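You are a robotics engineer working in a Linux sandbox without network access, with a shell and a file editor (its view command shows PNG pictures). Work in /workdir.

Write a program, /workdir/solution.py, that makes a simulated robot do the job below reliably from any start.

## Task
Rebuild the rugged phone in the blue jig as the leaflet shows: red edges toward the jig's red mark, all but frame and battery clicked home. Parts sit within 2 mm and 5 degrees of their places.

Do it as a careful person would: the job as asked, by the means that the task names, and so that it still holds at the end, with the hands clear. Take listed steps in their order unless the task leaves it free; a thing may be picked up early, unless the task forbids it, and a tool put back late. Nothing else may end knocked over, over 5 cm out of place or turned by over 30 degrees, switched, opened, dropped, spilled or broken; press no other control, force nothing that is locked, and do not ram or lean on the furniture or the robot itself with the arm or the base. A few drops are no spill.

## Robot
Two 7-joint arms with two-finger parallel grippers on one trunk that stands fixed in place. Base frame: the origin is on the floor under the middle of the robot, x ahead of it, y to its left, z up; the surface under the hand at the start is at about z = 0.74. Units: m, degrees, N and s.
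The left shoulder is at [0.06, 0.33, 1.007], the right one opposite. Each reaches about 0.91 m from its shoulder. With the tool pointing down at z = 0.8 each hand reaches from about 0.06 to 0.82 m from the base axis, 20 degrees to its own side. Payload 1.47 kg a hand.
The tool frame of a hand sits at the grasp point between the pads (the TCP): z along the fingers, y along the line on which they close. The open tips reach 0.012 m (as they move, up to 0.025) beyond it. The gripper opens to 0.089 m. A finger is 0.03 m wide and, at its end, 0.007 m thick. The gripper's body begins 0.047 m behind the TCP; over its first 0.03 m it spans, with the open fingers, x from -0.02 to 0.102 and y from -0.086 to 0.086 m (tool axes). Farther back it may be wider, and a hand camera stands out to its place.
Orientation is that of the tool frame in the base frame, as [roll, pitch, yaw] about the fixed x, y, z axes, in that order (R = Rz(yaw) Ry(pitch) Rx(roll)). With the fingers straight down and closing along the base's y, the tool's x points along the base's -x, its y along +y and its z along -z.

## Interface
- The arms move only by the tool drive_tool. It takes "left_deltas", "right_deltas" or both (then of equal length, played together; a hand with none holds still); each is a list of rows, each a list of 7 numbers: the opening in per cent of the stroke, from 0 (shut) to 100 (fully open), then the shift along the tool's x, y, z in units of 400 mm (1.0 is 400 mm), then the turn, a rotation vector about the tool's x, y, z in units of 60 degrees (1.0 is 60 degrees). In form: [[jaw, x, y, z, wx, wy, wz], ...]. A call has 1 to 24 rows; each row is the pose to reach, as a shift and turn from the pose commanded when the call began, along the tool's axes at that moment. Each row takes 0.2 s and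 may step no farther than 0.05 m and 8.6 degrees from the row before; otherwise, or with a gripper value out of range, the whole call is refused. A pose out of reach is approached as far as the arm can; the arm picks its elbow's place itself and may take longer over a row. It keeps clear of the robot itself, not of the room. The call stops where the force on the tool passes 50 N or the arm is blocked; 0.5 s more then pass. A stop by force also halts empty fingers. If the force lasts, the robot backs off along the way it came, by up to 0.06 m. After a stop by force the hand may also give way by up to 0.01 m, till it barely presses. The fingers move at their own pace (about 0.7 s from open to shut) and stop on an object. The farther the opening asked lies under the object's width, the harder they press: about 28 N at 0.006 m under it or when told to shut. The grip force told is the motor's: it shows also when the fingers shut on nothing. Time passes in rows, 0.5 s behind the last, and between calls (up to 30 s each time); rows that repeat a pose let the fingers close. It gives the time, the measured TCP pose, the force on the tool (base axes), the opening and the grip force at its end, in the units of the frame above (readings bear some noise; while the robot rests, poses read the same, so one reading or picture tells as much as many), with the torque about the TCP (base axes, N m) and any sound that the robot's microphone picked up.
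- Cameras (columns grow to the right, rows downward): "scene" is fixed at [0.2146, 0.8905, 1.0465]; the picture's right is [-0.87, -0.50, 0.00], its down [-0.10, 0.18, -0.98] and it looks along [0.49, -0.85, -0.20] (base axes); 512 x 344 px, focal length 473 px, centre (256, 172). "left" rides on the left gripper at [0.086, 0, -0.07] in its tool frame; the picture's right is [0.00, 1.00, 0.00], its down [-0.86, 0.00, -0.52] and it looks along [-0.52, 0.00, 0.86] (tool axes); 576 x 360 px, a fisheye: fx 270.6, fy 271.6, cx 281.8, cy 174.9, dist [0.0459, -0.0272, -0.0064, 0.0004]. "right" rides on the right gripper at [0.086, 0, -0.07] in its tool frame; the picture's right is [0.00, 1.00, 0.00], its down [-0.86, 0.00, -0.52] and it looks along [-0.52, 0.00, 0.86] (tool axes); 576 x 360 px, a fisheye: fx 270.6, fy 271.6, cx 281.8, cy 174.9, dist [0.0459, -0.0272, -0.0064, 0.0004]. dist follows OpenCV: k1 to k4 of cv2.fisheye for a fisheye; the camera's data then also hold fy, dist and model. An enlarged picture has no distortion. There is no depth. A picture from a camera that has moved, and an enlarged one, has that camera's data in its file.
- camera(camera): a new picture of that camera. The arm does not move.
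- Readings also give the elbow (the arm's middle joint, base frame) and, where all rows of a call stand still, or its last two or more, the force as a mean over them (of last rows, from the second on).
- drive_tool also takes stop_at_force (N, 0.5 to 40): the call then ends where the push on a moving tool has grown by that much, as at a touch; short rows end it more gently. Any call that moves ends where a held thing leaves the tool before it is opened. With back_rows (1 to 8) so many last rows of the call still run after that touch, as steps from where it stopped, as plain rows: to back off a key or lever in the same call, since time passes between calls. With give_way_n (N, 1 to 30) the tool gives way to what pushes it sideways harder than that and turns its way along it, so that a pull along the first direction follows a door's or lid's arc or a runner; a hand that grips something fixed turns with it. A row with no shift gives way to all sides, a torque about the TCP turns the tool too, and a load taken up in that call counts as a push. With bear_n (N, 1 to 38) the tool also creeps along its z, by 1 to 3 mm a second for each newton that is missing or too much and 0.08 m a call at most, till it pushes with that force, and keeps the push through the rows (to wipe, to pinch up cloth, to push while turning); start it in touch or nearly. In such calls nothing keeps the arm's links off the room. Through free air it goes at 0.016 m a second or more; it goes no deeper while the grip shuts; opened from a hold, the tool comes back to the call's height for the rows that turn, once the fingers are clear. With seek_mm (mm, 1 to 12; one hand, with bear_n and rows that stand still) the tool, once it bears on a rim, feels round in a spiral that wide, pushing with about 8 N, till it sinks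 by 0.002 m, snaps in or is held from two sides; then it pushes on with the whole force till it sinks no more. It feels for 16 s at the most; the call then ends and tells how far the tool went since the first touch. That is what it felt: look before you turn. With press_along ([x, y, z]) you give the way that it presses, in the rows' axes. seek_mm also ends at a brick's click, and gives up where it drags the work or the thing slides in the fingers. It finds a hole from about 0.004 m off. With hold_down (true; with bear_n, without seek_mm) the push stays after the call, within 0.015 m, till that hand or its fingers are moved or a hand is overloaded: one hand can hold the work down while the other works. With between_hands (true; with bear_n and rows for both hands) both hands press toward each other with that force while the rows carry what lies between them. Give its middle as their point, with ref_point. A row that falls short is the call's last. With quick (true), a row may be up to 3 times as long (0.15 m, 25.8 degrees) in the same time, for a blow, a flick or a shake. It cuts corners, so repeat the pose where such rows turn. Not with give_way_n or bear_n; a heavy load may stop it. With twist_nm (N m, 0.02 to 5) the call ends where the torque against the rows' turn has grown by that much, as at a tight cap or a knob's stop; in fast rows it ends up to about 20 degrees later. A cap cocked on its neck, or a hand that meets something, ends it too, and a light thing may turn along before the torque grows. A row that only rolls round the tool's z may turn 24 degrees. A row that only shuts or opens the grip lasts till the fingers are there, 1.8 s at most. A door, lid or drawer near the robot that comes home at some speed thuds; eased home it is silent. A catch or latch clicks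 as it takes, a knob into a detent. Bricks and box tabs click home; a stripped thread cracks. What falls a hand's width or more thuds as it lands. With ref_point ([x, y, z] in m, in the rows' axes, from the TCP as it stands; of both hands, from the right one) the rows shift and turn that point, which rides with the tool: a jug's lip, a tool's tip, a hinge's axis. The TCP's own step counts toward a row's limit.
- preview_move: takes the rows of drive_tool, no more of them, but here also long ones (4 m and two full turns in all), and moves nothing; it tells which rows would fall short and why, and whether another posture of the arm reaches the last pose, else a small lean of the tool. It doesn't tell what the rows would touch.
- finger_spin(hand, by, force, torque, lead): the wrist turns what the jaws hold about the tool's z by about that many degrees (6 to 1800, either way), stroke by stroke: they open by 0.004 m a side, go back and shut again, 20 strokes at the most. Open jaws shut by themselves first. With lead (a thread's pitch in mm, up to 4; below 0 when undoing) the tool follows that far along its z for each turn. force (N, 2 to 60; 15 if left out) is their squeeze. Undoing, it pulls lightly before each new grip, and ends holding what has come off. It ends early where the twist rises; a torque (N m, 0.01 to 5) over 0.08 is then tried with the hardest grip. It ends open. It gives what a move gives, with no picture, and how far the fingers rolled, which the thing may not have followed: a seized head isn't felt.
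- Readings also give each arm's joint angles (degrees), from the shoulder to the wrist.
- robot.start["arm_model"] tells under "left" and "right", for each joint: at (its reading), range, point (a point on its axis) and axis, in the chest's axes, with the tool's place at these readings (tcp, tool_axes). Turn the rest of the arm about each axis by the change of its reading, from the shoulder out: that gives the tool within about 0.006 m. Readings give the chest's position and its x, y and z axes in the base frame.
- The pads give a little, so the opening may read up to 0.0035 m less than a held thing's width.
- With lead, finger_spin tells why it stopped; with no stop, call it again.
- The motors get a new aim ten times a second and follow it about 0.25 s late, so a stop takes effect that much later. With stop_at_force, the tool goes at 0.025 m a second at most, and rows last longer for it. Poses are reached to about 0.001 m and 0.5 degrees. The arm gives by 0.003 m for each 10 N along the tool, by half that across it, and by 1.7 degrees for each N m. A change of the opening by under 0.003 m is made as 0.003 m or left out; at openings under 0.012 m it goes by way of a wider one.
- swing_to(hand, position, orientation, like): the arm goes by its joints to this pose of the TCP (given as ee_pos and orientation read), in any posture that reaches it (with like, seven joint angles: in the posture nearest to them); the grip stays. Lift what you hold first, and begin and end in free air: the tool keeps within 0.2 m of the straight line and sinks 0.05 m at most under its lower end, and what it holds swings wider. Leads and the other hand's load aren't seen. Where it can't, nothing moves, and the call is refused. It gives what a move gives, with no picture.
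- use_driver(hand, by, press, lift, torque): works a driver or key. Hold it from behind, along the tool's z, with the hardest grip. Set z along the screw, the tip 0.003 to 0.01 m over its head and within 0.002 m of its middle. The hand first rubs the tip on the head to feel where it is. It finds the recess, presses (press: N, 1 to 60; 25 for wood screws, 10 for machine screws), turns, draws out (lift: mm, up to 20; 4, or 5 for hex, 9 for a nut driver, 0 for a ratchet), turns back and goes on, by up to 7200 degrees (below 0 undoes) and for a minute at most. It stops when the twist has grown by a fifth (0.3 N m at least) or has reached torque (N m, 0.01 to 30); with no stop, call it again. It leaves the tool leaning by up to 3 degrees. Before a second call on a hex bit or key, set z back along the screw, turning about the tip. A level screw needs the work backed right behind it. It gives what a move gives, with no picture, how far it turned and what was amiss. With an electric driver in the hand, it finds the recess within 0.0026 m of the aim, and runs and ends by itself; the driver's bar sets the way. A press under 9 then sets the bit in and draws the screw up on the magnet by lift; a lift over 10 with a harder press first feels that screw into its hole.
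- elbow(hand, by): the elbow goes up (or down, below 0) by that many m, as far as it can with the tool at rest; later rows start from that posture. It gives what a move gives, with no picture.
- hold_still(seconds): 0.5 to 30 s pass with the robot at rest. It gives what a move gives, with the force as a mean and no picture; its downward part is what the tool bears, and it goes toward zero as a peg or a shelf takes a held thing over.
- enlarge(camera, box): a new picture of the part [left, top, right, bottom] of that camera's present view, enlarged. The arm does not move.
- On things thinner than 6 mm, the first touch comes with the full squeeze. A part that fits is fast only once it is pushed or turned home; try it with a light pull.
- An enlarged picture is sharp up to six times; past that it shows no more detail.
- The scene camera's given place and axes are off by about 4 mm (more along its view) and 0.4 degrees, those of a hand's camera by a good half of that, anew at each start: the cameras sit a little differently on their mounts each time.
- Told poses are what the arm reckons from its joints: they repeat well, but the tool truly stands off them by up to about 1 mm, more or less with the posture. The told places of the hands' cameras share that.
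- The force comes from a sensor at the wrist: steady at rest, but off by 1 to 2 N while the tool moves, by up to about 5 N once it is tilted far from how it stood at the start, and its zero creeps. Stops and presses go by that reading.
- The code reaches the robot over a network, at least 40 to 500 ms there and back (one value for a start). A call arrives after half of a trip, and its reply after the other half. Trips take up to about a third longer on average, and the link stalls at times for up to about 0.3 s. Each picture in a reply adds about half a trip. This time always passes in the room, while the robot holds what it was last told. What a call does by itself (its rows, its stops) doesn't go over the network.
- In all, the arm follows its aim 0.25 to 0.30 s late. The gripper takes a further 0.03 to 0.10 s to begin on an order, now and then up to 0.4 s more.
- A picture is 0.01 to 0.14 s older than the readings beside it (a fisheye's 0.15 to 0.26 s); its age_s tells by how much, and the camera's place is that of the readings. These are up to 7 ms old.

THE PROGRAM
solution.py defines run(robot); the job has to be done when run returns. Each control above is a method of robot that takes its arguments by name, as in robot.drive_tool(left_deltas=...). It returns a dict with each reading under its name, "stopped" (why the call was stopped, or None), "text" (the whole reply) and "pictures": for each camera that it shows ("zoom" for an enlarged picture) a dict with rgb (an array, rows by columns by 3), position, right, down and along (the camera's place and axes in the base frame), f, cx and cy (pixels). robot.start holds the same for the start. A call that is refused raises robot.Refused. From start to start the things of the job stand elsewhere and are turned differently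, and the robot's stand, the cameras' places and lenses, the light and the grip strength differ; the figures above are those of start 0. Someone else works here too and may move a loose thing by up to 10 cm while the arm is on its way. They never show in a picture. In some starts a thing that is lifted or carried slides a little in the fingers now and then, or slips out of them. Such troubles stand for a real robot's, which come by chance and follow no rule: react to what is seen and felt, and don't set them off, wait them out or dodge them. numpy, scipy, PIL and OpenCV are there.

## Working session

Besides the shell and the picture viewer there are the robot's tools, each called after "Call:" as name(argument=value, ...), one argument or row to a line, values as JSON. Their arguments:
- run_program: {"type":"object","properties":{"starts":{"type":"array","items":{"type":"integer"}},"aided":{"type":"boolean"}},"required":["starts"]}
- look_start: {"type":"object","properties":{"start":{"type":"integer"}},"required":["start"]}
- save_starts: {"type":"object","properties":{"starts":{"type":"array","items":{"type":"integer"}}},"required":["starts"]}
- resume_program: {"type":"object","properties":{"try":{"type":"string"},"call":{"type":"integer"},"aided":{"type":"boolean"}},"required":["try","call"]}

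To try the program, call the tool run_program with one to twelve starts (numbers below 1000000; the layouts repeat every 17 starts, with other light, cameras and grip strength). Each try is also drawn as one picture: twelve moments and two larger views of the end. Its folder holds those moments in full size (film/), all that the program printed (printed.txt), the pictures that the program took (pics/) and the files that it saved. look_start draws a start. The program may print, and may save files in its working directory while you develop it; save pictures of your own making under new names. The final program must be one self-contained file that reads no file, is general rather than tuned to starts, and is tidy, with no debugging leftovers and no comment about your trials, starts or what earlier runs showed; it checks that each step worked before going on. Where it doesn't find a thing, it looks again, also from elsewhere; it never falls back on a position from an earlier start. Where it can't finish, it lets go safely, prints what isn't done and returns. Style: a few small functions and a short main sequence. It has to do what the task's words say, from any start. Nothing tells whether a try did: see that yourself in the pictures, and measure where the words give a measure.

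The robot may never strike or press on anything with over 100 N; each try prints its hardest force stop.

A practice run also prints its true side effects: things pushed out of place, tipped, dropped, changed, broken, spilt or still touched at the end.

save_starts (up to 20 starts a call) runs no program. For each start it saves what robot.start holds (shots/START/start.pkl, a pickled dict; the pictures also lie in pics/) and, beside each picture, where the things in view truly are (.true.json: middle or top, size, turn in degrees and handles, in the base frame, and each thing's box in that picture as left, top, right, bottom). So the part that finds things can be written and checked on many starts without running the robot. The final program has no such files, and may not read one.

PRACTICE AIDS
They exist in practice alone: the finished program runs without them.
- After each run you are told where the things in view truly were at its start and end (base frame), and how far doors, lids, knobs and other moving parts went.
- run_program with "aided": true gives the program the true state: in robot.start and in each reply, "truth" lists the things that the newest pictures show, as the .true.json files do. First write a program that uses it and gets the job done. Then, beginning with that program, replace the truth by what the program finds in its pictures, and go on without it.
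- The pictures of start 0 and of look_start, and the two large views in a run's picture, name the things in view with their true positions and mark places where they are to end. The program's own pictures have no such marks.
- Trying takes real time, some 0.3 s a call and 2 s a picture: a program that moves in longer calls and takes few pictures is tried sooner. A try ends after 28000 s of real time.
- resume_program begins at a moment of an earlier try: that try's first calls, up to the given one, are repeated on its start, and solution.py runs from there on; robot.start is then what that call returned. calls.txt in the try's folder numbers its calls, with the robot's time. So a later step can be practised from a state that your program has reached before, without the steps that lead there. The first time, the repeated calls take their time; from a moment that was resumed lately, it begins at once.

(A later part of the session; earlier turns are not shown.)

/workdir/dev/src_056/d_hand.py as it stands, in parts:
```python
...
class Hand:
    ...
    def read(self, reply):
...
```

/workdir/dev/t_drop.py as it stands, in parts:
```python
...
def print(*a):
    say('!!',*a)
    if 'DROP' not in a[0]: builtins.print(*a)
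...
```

View /tmp/a.png

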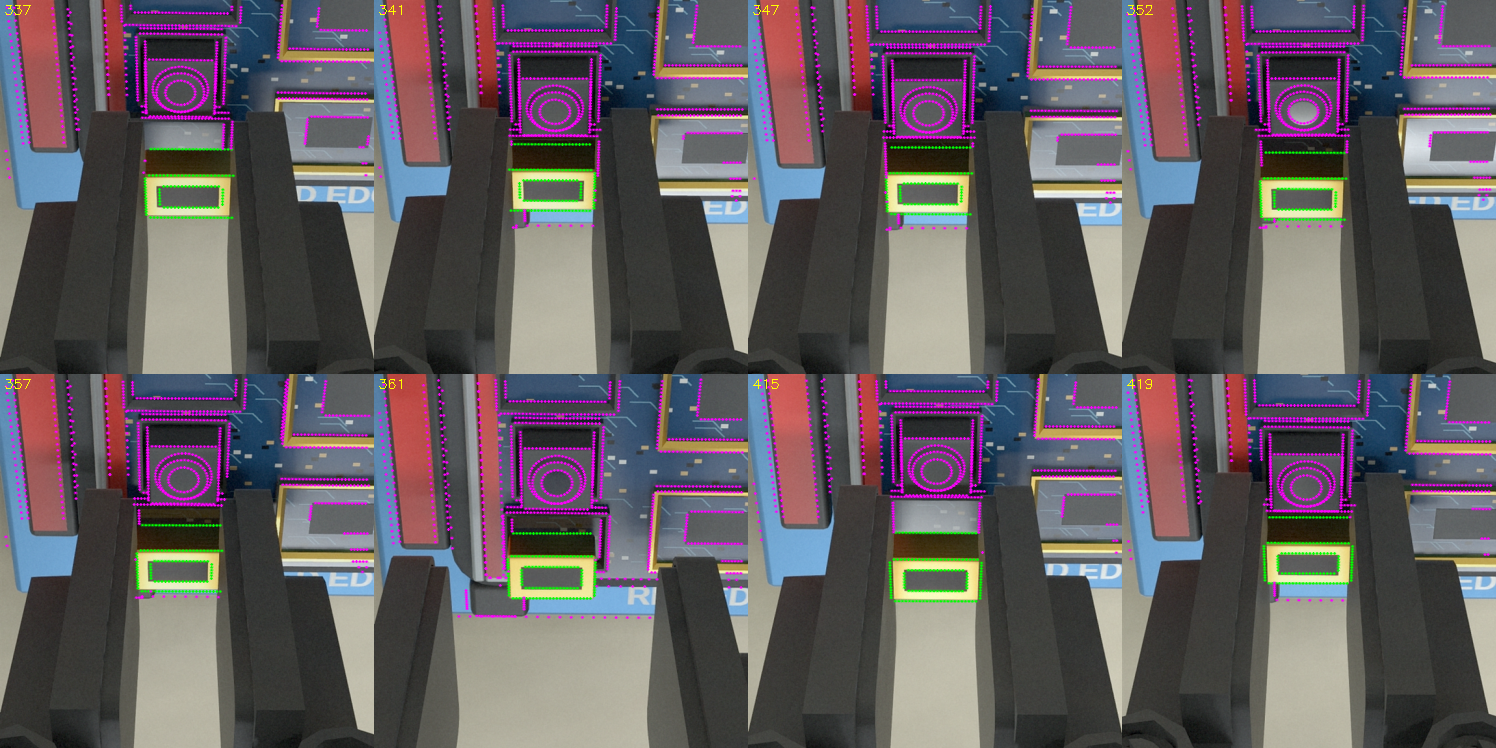

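```bash
cd /workdir; cat > /tmp/mine.py <<'E'
import glob,re,numpy as np,collections
tot=0; H=collections.Counter()
for f in sorted(glob.glob('runs/0[3-5]*/dbg.txt')):
    if int(f[5:8])<40: continue
    L=open(f).read().splitlines(); i=0
    for i,l in enumerate(L):
        if l.startswith(' place '):
            ms=[]; j=i+1
            while j<len(L) and not L[j].startswith((' press','!!','==',' pick')):
                if L[j].startswith('  miss'): ms.append([float(x) for x in re.findall(r'-?\d+\.?\d*',L[j])])
                j+=1
            if len(ms)<2: continue
            tot+=1; H[len(ms)]+=1
            if len(ms)>=4:
                k=j; out=''
                while k<len(L) and not L[k].startswith(('!!','==')): k+=1
                print(f[5:-8],' '.join(l.split()[1:3]),' | '.join('%.1f,%.1f z%.1f'%tuple(m[1:4]) for m in ms),'->',L[k][-26:] if k<len(L) and L[k][0]=='!' else 'ok')
print(tot,H)
E
python /tmp/mine.py | cut -c1-190; grep -n "rest" dev/src/b_table.py | head
```

```text
040_start15 screen frame -1.1,-0.0 z7.8 | -0.8,0.1 z0.5 | -0.7,0.5 z0.7 | -0.7,-0.3 z0.4 | -0.7,-0.0 z2.7 -> ok
040_start15 charging board 0.1,-0.4 z9.3 | -0.8,-0.1 z3.3 | -0.3,0.1 z3.1 | -0.1,0.1 z3.1 | 0.0,0.1 z3.2 -> ok
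040_start18 charging board -0.2,0.5 z9.5 | -0.6,-0.1 z2.6 | 0.6,-0.1 z2.9 | -0.1,-0.0 z2.9 -> ok
040_start18 thick battery 0.4,1.0 z8.2 | -0.5,0.1 z1.3 | -0.2,-0.2 z1.5 | -0.5,-0.1 z1.5 | -0.4,-0.3 z2.0 -> ok
040_start2 charging board -0.3,0.5 z9.4 | 0.2,-0.2 z3.0 | 0.3,-0.3 z2.9 | 0.3,-0.2 z2.9 | 0.3,-0.2 z2.8 -> ok
040_start2 loudspeaker t860 0.7,-0.4 z8.9 | -0.4,-1.0 z2.7 | 0.2,-0.3 z4.4 | 0.1,-0.6 z2.2 | 0.0,-0.7 z2.4 -> ok
040_start23 screen frame -0.6,-0.2 z8.0 | -0.1,-0.7 z1.0 | -0.1,0.8 z0.9 | -0.1,-0.4 z0.9 | -0.0,0.8 z1.2 -> ok
040_start23 charging board 0.6,-0.2 z8.8 | 0.5,-0.1 z3.1 | -0.0,0.0 z3.1 | -0.1,0.2 z3.4 | -0.3,-0.4 z3.2 -> ok
040_start26 back shell -0.9,1.0 z9.3 | -0.1,-0.5 z1.7 | -0.2,-0.5 z1.7 | -0.2,-0.3 z1.6 -> ok
040_start29 charging board -0.6,-0.5 z9.2 | -0.7,0.0 z2.2 | 0.4,0.1 z2.4 | 0.1,-0.2 z2.0 -> ok
040_start30 charging board -0.9,-0.2 z9.1 | -0.4,0.5 z2.5 | -0.1,-0.4 z2.5 | -0.3,-0.3 z2.5 | -0.4,-0.4 z2.5 -> ok
040_start33 loudspeaker t763 -0.9,-1.4 z8.9 | -0.2,-0.7 z2.7 | 0.0,-0.9 z2.8 | -0.1,-0.7 z2.6 | -0.0,-0.8 z2.7 -> ok
040_start37 back shell -0.3,-0.4 z8.6 | -0.2,-0.6 z1.9 | -0.5,0.3 z1.9 | 0.2,0.3 z4.8 | 0.3,0.1 z5.0 -> ok
040_start5 charging board -0.0,-0.9 z8.9 | -0.7,-0.5 z2.4 | -0.2,-0.5 z2.4 | -0.2,-0.6 z2.3 | -0.3,-0.7 z2.2 -> ok
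044_start13 logic board 0.4,0.3 z8.7 | 0.5,-0.3 z2.0 | 0.6,-0.4 z1.8 | 0.5,-0.5 z1.9 | 0.1,-0.5 z2.2 -> ok
044_start6 screen frame 1.3,-0.5 z7.9 | -0.8,-0.1 z2.8 | -0.8,-0.0 z3.3 | -0.8,-0.3 z3.0 | -0.8,-0.1 z3.1 -> ok
044_start6 charging board 0.2,-0.5 z8.9 | -1.6,-0.4 z2.6 | 0.5,-0.4 z2.5 | -0.1,-0.4 z2.6 | -0.1,-0.5 z2.5 -> ok
047_start13 charging board 0.1,0.5 z9.4 | -0.6,-0.2 z3.2 | 0.4,-0.3 z3.3 | -0.1,-0.3 z2.9 | 0.1,-0.5 z3.1 -> ok
047_start13 back shell -0.2,-0.2 z9.0 | -0.5,-0.3 z1.8 | -0.6,0.3 z1.7 | -0.3,-0.7 z1.7 | -0.4,0.2 z1.6 -> ok
047_start3 charging board 0.1,0.8 z8.9 | -0.1,-0.5 z3.3 | -0.3,-0.5 z3.0 | 0.0,-0.4 z3.1 | 0.2,-0.5 z3.3 -> ok
047_start3 thick battery 1.1,1.1 z8.2 | 0.4,0.1 z8.4 | -0.1,-0.8 z8.7 | -0.6,0.2 z8.9 | -0.3,-0.0 z8.7 -> attery: it did not go home
047_start3 thick battery 1.3,0.4 z8.6 | -0.1,0.3 z8.9 | -0.7,-0.5 z9.2 | 1.3,-0.8 z8.2 | 1.0,-0.2 z7.9 -> attery: it did not go home
047_start3 thick battery 0.7,0.9 z8.8 | 0.2,0.2 z8.6 | 0.8,-0.0 z9.0 | 1.1,-0.7 z9.0 | -0.0,-0.9 z8.9 -> attery: it did not go home
047_start3 thick battery 0.5,0.3 z9.3 | -0.1,-0.9 z9.3 | 0.9,-0.2 z8.4 | 0.6,-0.1 z8.7 | 0.2,-0.4 z8.8 -> attery: it did not go home
047_start3 thick battery 0.5,-0.5 z8.6 | 0.2,-0.1 z8.7 | 0.1,-0.2 z8.7 | 0.2,-0.3 z8.9 | 0.5,-0.5 z8.7 -> attery: it did not go home
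047_start3 thick battery 0.8,0.1 z9.0 | 0.7,-0.9 z8.9 | 0.7,-0.6 z9.1 | 0.4,-0.2 z8.9 | 0.2,-0.6 z8.8 -> attery: it did not go home
047_start3 thick battery 0.9,0.5 z9.2 | 0.4,0.0 z9.3 | 0.3,0.3 z9.6 | -0.4,-0.9 z9.3 | 0.7,-0.3 z9.1 -> attery: it did not go home
047_start3 thick battery 1.3,0.5 z8.6 | 1.2,-0.2 z8.7 | 0.2,-0.4 z9.1 | 0.6,-0.1 z9.0 | -1.1,-0.3 z9.6 -> attery: it did not go home
047_start3 thick battery 2.3,-0.5 z8.0 | 0.3,-0.2 z8.9 | 0.4,-0.7 z9.0 | -0.3,-0.7 z9.1 | 0.3,-0.3 z8.9 -> attery: it did not go home
047_start3 thick battery 0.6,0.9 z8.8 | 0.7,-0.2 z8.9 | 0.1,0.0 z9.1 | 0.6,-0.2 z8.8 | -0.4,0.4 z9.3 -> y: it lies beside its seat
047_start3 thick battery 1.0,0.8 z8.8 | 0.5,0.2 z9.0 | -0.7,0.2 z9.5 | 0.0,0.2 z9.4 | 0.4,-0.2 z9.3 -> attery: it did not go home
047_start3 thick battery 1.7,0.9 z8.5 | 1.5,-0.5 z8.9 | 1.1,-0.7 z8.8 | 0.1,-0.1 z9.0 | 0.4,-0.3 z8.9 -> attery: it did not go home
047_start3 thick battery 1.1,-0.0 z8.6 | 0.8,0.2 z8.4 | -0.1,-0.5 z9.1 | -0.8,-0.3 z9.4 | 1.0,-0.0 z8.7 -> y: it lies beside its seat
047_start3 thick battery 2.0,0.3 z8.7 | 1.6,-0.3 z9.0 | -0.1,-0.1 z9.0 | 0.6,0.1 z7.8 | 0.9,0.1 z8.4 -> y: it lies beside its seat
047_start6 screen frame -0.0,-0.2 z7.9 | -0.7,0.3 z1.8 | 0.1,0.1 z3.8 | -0.2,-0.3 z-0.0 -> ok
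048_start13 screen frame -0.2,-1.0 z8.0 | -1.1,-0.3 z7.0 | 0.6,0.1 z7.2 | -1.1,0.0 z6.8 | 1.0,0.3 z5.5 -> e: it lies beside its seat
048_start13 screen frame -1.7,-1.0 z6.9 | -0.1,0.1 z1.6 | 0.1,0.1 z1.6 | -0.1,0.3 z1.6 | -0.2,0.4 z1.4 -> ok
048_start13 charging board -0.7,0.6 z9.0 | -0.1,0.1 z2.9 | -0.3,0.2 z2.9 | -0.3,0.1 z2.9 | -0.4,0.2 z2.8 -> ok
048_start13 finger sensor 0.8,0.0 z8.4 | 0.5,-0.0 z2.2 | -0.2,0.6 z4.2 | 1.0,-0.4 z2.3 | 0.4,-0.1 z4.1 -> ok
048_start16 screen frame -0.9,-0.1 z8.2 | -0.4,-0.4 z3.5 | -0.6,-0.2 z3.3 | -0.7,-0.2 z0.1 | -0.7,-0.3 z0.2 -> ok
048_start16 logic board -0.5,0.1 z10.0 | 0.3,0.2 z3.1 | 0.4,0.2 z3.1 | 0.3,0.2 z3.1 | 0.7,0.3 z3.1 -> ok
049_start35 charging board 0.0,-1.0 z9.0 | -0.2,0.3 z2.5 | -0.2,0.3 z2.6 | -0.2,0.2 z2.6 | -0.5,0.1 z2.4 -> ok
049_start36 charging board -0.2,-0.1 z9.5 | -0.5,-0.1 z2.7 | -0.6,0.0 z2.6 | -0.5,0.0 z2.7 | -0.5,-0.7 z2.6 -> ok
049_start39 screen frame -0.3,-0.3 z7.8 | -0.3,-0.2 z3.6 | -0.2,-0.2 z3.3 | -0.4,-0.2 z3.2 | -0.4,-0.1 z3.2 -> ok
049_start39 back shell 0.5,-0.6 z9.3 | -0.2,-0.5 z2.1 | -0.4,-0.5 z2.0 | -0.5,-0.1 z1.8 -> ok
049_start39 card hatch -0.4,-1.1 z10.1 | -1.1,-0.4 z2.2 | -1.1,-0.2 z4.2 | 2.1,0.1 z4.5 | -1.3,0.2 z2.1 -> ok
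049_start40 screen frame -0.5,1.0 z8.1 | -0.8,0.3 z2.2 | -0.8,0.4 z1.9 | -0.4,-0.3 z4.0 | -0.7,-0.2 z3.8 -> ok
049_start40 back shell -0.3,0.1 z9.0 | -0.3,0.0 z2.2 | -0.4,-0.1 z2.1 | -0.7,-0.2 z2.0 | -0.2,0.0 z2.2 -> ok
049_start42 charging board 0.1,-0.2 z9.4 | 0.3,-0.2 z2.5 | 0.5,-0.5 z2.6 | -0.5,0.0 z2.8 | -0.7,-0.2 z2.4 -> ok
049_start42 thick battery -0.5,-0.4 z7.5 | -0.2,-0.3 z2.0 | -0.4,-0.2 z1.6 | -0.3,-0.3 z1.9 | -0.2,-0.4 z1.9 -> ok
049_start42 back shell 0.5,-0.8 z9.1 | -0.7,0.2 z2.3 | 0.3,-0.2 z2.2 | 0.3,-0.3 z2.3 | 0.2,-0.4 z2.5 -> ok
049_start43 screen frame 0.4,-0.0 z8.0 | -0.4,-0.4 z3.6 | -0.3,-0.4 z3.5 | -0.5,-0.4 z3.6 | -0.4,-0.3 z3.2 -> ok
049_start43 charging board -0.2,0.4 z9.0 | -0.1,-0.5 z2.5 | 0.0,-0.5 z2.5 | 0.2,-0.5 z2.4 | 0.2,-0.4 z2.4 -> ok
049_start43 back shell -0.6,-0.3 z9.5 | -0.3,-0.6 z1.7 | -1.1,-0.1 z1.8 | 0.0,0.2 z1.9 -> ok
049_start44 earpiece t404 -0.0,-0.4 z8.6 | 0.3,-1.1 z2.8 | -0.6,0.8 z3.0 | 0.2,-0.9 z2.8 | 0.2,-0.9 z4.6 -> ok
049_start45 earpiece t496 2.1,-1.6 z9.0 | 0.2,-0.7 z2.6 | 0.2,-0.7 z2.4 | 0.1,-0.6 z4.5 | 0.2,-0.7 z4.5 -> ok
049_start46 logic board 0.3,0.6 z9.7 | 0.6,-0.6 z1.4 | 0.7,-0.5 z1.5 | -0.5,0.0 z3.1 | 0.4,-0.3 z1.4 -> ok
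049_start46 charging board 0.2,0.6 z9.6 | 0.3,-0.5 z2.3 | 0.2,-0.5 z2.4 | 0.2,-0.1 z2.4 -> ok
049_start46 thick battery -0.6,0.3 z7.6 | 0.1,-0.3 z1.6 | 0.2,-0.3 z1.7 | 0.2,-0.3 z1.6 | 0.0,-0.6 z2.2 -> ok
049_start47 charging board 0.4,-0.4 z9.1 | -0.1,-0.3 z2.4 | -0.2,-0.3 z2.4 | 0.2,-0.1 z2.9 | -0.1,-0.3 z2.8 -> ok
049_start48 loudspeaker t1242 -0.8,-1.7 z10.3 | -0.1,-0.7 z1.8 | -0.1,-0.9 z1.8 | -0.2,-0.9 z1.8 | 0.2,-0.4 z1.8 -> ok
049_start48 back shell -2.0,-0.8 z9.3 | -1.0,-0.2 z2.0 | -0.8,-0.3 z1.9 | -0.5,0.2 z2.1 | -0.8,-0.1 z2.1 -> ok
053_start0 charging board -0.8,0.9 z8.9 | -0.4,0.1 z2.9 | -0.3,0.1 z3.0 | -0.4,0.1 z3.0 | 0.3,0.3 z3.1 -> ok
053_start0 loudspeaker t1975 -0.1,-0.6 z9.5 | 0.2,-0.6 z2.1 | -0.1,-0.7 z2.0 | -0.1,-0.9 z2.1 | -0.6,-0.8 z2.3 -> ok
053_start1 charging board -0.1,-0.7 z9.0 | 0.3,-0.0 z3.4 | 0.2,-0.1 z3.4 | 0.0,-0.3 z3.2 | -0.1,-0.4 z3.2 -> ok
053_start1 wide camera -0.8,-0.0 z9.0 | -0.8,-0.1 z2.7 | -0.7,-0.3 z4.5 | -0.7,-0.2 z2.5 | -0.7,-0.1 z4.6 -> ok
053_start13 screen frame -0.6,-0.7 z7.7 | 0.4,-0.2 z4.0 | 0.2,-0.1 z3.5 | -0.0,-0.3 z0.4 -> ok
053_start13 charging board 0.4,0.4 z9.3 | -0.3,-0.0 z3.3 | -0.4,-0.0 z3.1 | -0.5,-0.2 z3.1 | 0.3,0.1 z3.2 -> ok
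053_start13 back shell -1.0,-0.6 z9.2 | -0.3,-0.7 z1.9 | -0.6,0.2 z1.8 | -0.7,0.0 z1.6 | 0.8,-0.1 z1.7 -> ok
053_start13 finger sensor 0.7,-0.0 z9.2 | 0.5,-0.1 z3.6 | 0.7,-0.2 z2.2 | 0.3,-0.2 z3.9 | 0.9,-0.2 z4.1 -> ok
053_start13 card hatch 1.3,0.9 z9.8 | 1.5,0.3 z4.0 | -0.5,-0.1 z4.6 | -0.6,-0.1 z4.5 | -0.3,0.0 z4.7 -> h: it lies beside its seat
053_start14 screen frame -2.4,0.3 z7.2 | -0.5,-0.2 z3.7 | -0.8,-0.2 z3.0 | -0.1,-0.5 z0.3 -> ok
053_start14 large shield -0.1,-0.0 z8.0 | -0.7,-0.5 z1.7 | -0.9,0.3 z1.8 | -0.6,-0.0 z3.9 | -0.3,0.0 z1.7 -> ok
053_start16 small shield -0.4,0.1 z9.2 | -0.9,-0.2 z2.5 | -0.7,0.2 z3.7 | -0.7,0.3 z3.9 | -0.8,0.1 z4.2 -> ok
053_start2 charging board 0.1,0.0 z8.8 | -0.1,-0.1 z2.9 | -0.1,-0.3 z3.0 | -0.4,-0.3 z2.8 | 0.5,-0.2 z2.8 -> ok
053_start3 charging board -0.1,0.4 z8.7 | -0.3,0.0 z2.8 | -0.2,0.2 z2.8 | -0.2,0.1 z2.7 -> ok
053_start3 wide camera 1.5,0.5 z9.2 | 0.8,0.1 z2.5 | 0.6,-0.1 z2.4 | 0.8,-0.2 z2.5 | 0.3,-0.0 z2.2 -> ok
053_start3 main camera 0.8,-1.1 z8.3 | 0.2,-1.4 z2.6 | 0.1,-1.0 z4.5 | 0.1,-0.6 z2.5 | 0.1,-0.5 z2.2 -> ok
053_start6 charging board -0.6,-1.5 z9.5 | -0.2,-0.3 z3.3 | -0.5,-0.2 z3.0 | 0.4,-0.1 z3.0 | 0.2,-0.4 z3.0 -> ok
053_start7 card hatch -2.8,0.8 z11.4 | -1.9,0.6 z5.2 | 0.2,-0.0 z3.4 | 0.1,-0.1 z3.3 | -0.0,-0.4 z3.4 -> h: it lies beside its seat
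053_start8 charging board 0.4,-0.2 z9.1 | -0.1,-0.1 z2.8 | -0.4,-0.1 z2.8 | 0.1,-0.1 z2.7 -> ok
054_start11 screen frame 0.1,0.8 z7.7 | -0.2,-0.4 z3.2 | 0.3,-0.3 z3.1 | 0.3,-0.2 z-0.1 -> ok
054_start11 charging board 0.4,0.9 z9.2 | -0.1,-0.3 z2.6 | -0.4,-0.3 z2.4 | -0.1,0.0 z2.3 -> ok
054_start14 charging board -0.4,-0.6 z9.3 | -0.8,0.1 z2.7 | -0.4,-0.1 z2.4 | -0.4,-0.1 z2.5 | -0.7,-0.0 z2.4 -> ok
054_start14 finger sensor 1.6,0.3 z9.3 | 1.1,-0.1 z3.0 | 0.6,0.3 z5.1 | 1.0,-0.1 z3.1 | 0.4,0.1 z5.1 -> ok
054_start15 screen frame -0.9,-0.8 z7.9 | -0.7,-0.7 z0.5 | -0.2,-0.4 z0.5 | -0.4,-0.4 z0.4 | -0.2,-0.4 z0.2 -> ok
054_start15 charging board -0.3,-1.2 z9.3 | -0.5,-0.1 z2.4 | -0.5,-0.4 z2.1 | -0.2,-0.5 z2.3 | -0.6,-0.1 z2.2 -> ok
054_start16 screen frame -0.0,0.4 z7.8 | 0.2,-0.2 z2.9 | -0.8,-0.2 z0.5 | -0.0,0.4 z0.5 -> ok
054_start16 lens cover 1.8,1.6 z7.1 | 0.2,0.1 z3.1 | 0.3,0.0 z3.0 | 0.4,0.1 z2.9 | 0.3,0.2 z2.9 -> ok
054_start2 charging board -0.1,0.2 z9.3 | -0.7,0.1 z2.9 | -0.3,0.3 z2.8 | -0.2,0.3 z2.7 | -0.5,0.3 z2.6 -> ok
054_start4 screen frame 0.1,0.4 z8.1 | -0.3,-0.6 z4.0 | -0.6,-0.4 z4.2 | 0.1,-0.2 z4.2 | -0.6,-0.1 z2.9 -> ok
054_start4 charging board 0.7,0.9 z9.8 | 0.1,-0.4 z2.9 | -0.3,-0.1 z2.4 | 0.1,-0.1 z2.4 -> ok
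054_start7 charging board -0.2,0.5 z9.2 | -0.3,-0.1 z2.8 | -0.2,-0.3 z2.7 | -0.4,-0.4 z2.5 | -0.1,-0.4 z2.5 -> ok
054_start8 earpiece t749 0.9,0.6 z9.5 | 0.1,1.2 z2.8 | 0.3,0.9 z3.1 | -0.5,0.6 z3.1 | -0.3,0.5 z3.0 -> ok
054_start8 back shell -0.5,0.0 z9.4 | -0.9,-0.2 z2.4 | -0.5,-0.3 z2.4 | 0.1,0.1 z2.2 -> ok
054_start9 screen frame -0.4,0.5 z8.0 | -0.8,-0.3 z1.6 | -0.8,-0.3 z3.3 | -0.9,0.1 z3.5 | 1.2,0.1 z5.4 -> ok
054_start9 back shell -0.7,-0.2 z9.7 | -0.8,0.2 z2.0 | -0.3,-0.3 z2.1 | -0.6,-0.5 z2.3 | -0.0,-0.0 z2.2 -> ok
056_start57 screen frame -1.0,0.2 z7.9 | -0.1,-0.5 z3.5 | 0.1,-0.4 z4.0 | -0.3,-0.4 z3.2 | -0.5,-0.4 z3.0 -> ok
056_start57 back shell -1.1,-0.8 z9.9 | -0.9,-0.7 z2.0 | -0.3,-0.3 z2.0 | 0.1,-0.2 z2.1 -> ok
056_start64 charging board -0.5,-0.0 z9.0 | 0.1,-0.4 z2.6 | -0.1,-0.3 z2.6 | -0.1,0.1 z2.8 -> ok
056_start65 thick battery -0.8,-1.5 z7.9 | -0.5,-0.1 z1.4 | 0.3,-1.3 z2.6 | 0.1,0.0 z-0.1 -> ok
056_start66 screen frame -0.5,-1.1 z7.8 | 0.1,-0.1 z3.9 | -0.4,0.1 z3.4 | -0.8,-0.1 z2.7 | 0.2,-0.3 z4.6 -> ok
056_start68 charging board 0.0,-0.1 z9.5 | -0.6,-0.4 z2.7 | 0.1,0.4 z2.8 | -0.0,-0.5 z2.6 | -0.1,-0.6 z2.8 -> ok
056_start69 back shell -0.1,-0.2 z8.8 | 0.3,-0.3 z1.8 | -0.4,-0.5 z2.0 | -0.1,-0.7 z2.0 | 0.0,-0.3 z2.1 -> ok
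056_start70 charging board -0.3,-1.3 z9.1 | -0.9,0.2 z2.4 | 0.0,0.4 z2.4 | 0.3,0.1 z2.5 | 0.2,0.2 z2.4 -> ok
056_start72 screen frame -0.7,-0.2 z8.3 | -0.8,-0.2 z3.6 | -0.8,0.3 z2.7 | -0.5,-0.1 z3.1 | -0.8,-0.2 z2.4 -> ok
056_start72 charging board -0.2,-0.2 z8.8 | -0.5,-0.2 z2.7 | 0.3,0.2 z2.6 | -0.1,0.3 z2.3 -> ok
966 Counter({2: 799, 5: 87, 3: 60, 4: 20})
30:    def rest(self):
```

```bash
cd /workdir; sed -n 1,22p solution.py; grep -n "#" solution.py | grep -v "^[0-9]*:# ---" | cut -c1-190; grep -n -i "start [0-9]\|trial\|debug\|earlier\|truth" solution.py; python -m pyflakes solution.py; awk 'length>135' solution.py | wc -l; cmp solution.py runs/057_start84/solution.py && echo same
```

```text
"""Rebuilds the rugged phone with the left hand. Lengths are in mm, angles in degrees.

Every part has a model of its edges. The model is searched for in the hand camera's pictures, the part is
gripped, lined up with its seat while it is in the hand, set down, and pressed until it is heard to snap.
A thing's own axes: x toward its red edge, z up from its underside.
The hand's axes: x toward its camera, y along the closing line, z up along the fingers.
"""
from contextlib import suppress
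from dataclasses import dataclass, replace
from itertools import cycle
from operator import itemgetter

import cv2
import numpy as np
from scipy.spatial.transform import Rotation

inv, first = np.linalg.inv, itemgetter(0)
UP = np.array([0.0, 0.0, 1.0])
TABLE = 740.0


class Trouble(Exception):
170:    size: tuple           # along x, y and z
171:    tint: tuple           # brightness, redness and blueness of its middle against the table's
172:    period: float         # the turn after which it looks the same
174:    grip: float = 2.0     # height of the fingertips over its underside
175:    turn: float = 0.0     # the hand's heading against its x axis
176:    body: tuple = None    # the tint of its other faces, if it is small enough to tumble
179:    at: np.ndarray = None  # where it was last seen or left
180:    tried: list = None     # None while it lies undisturbed, then the ways of taking it tried since it was last held
413:SIDE_GIVE = 0.15  # mm for each N
553:WORK_DEPTH = 272.0  # from the jig to just before the leaflet
554:ASIDE = 55.0  # of the two pictures that tell heights
633:        self.spot = pose()  # where a part was set aside and has room
634:        self.decoys = []    # the parts' stands and the jig's lugs, which look like tumbled parts
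635:        self.misled = []    # where the present part was taken to lie, in vain
730:        guesses = [shifted(jig.at, UP * rise) for rise in range(-16, 17, 2)]  # the camera may sit off along its view
748:PLAY = 5.0  # how much wider than a part the fingers open
760:    edge, ahead = (PAD_HALF, (grip.lean - 45) / 10) if grip.lean else (0, 0)  # a leaning pad's corner straddles the middle
911:                  and (lean < 30 or abs(wrap(angles(part.at)[0] + turn)) > 50)]  # else the wrist would flip
0
same
python3.13: No module named pyflakes
```

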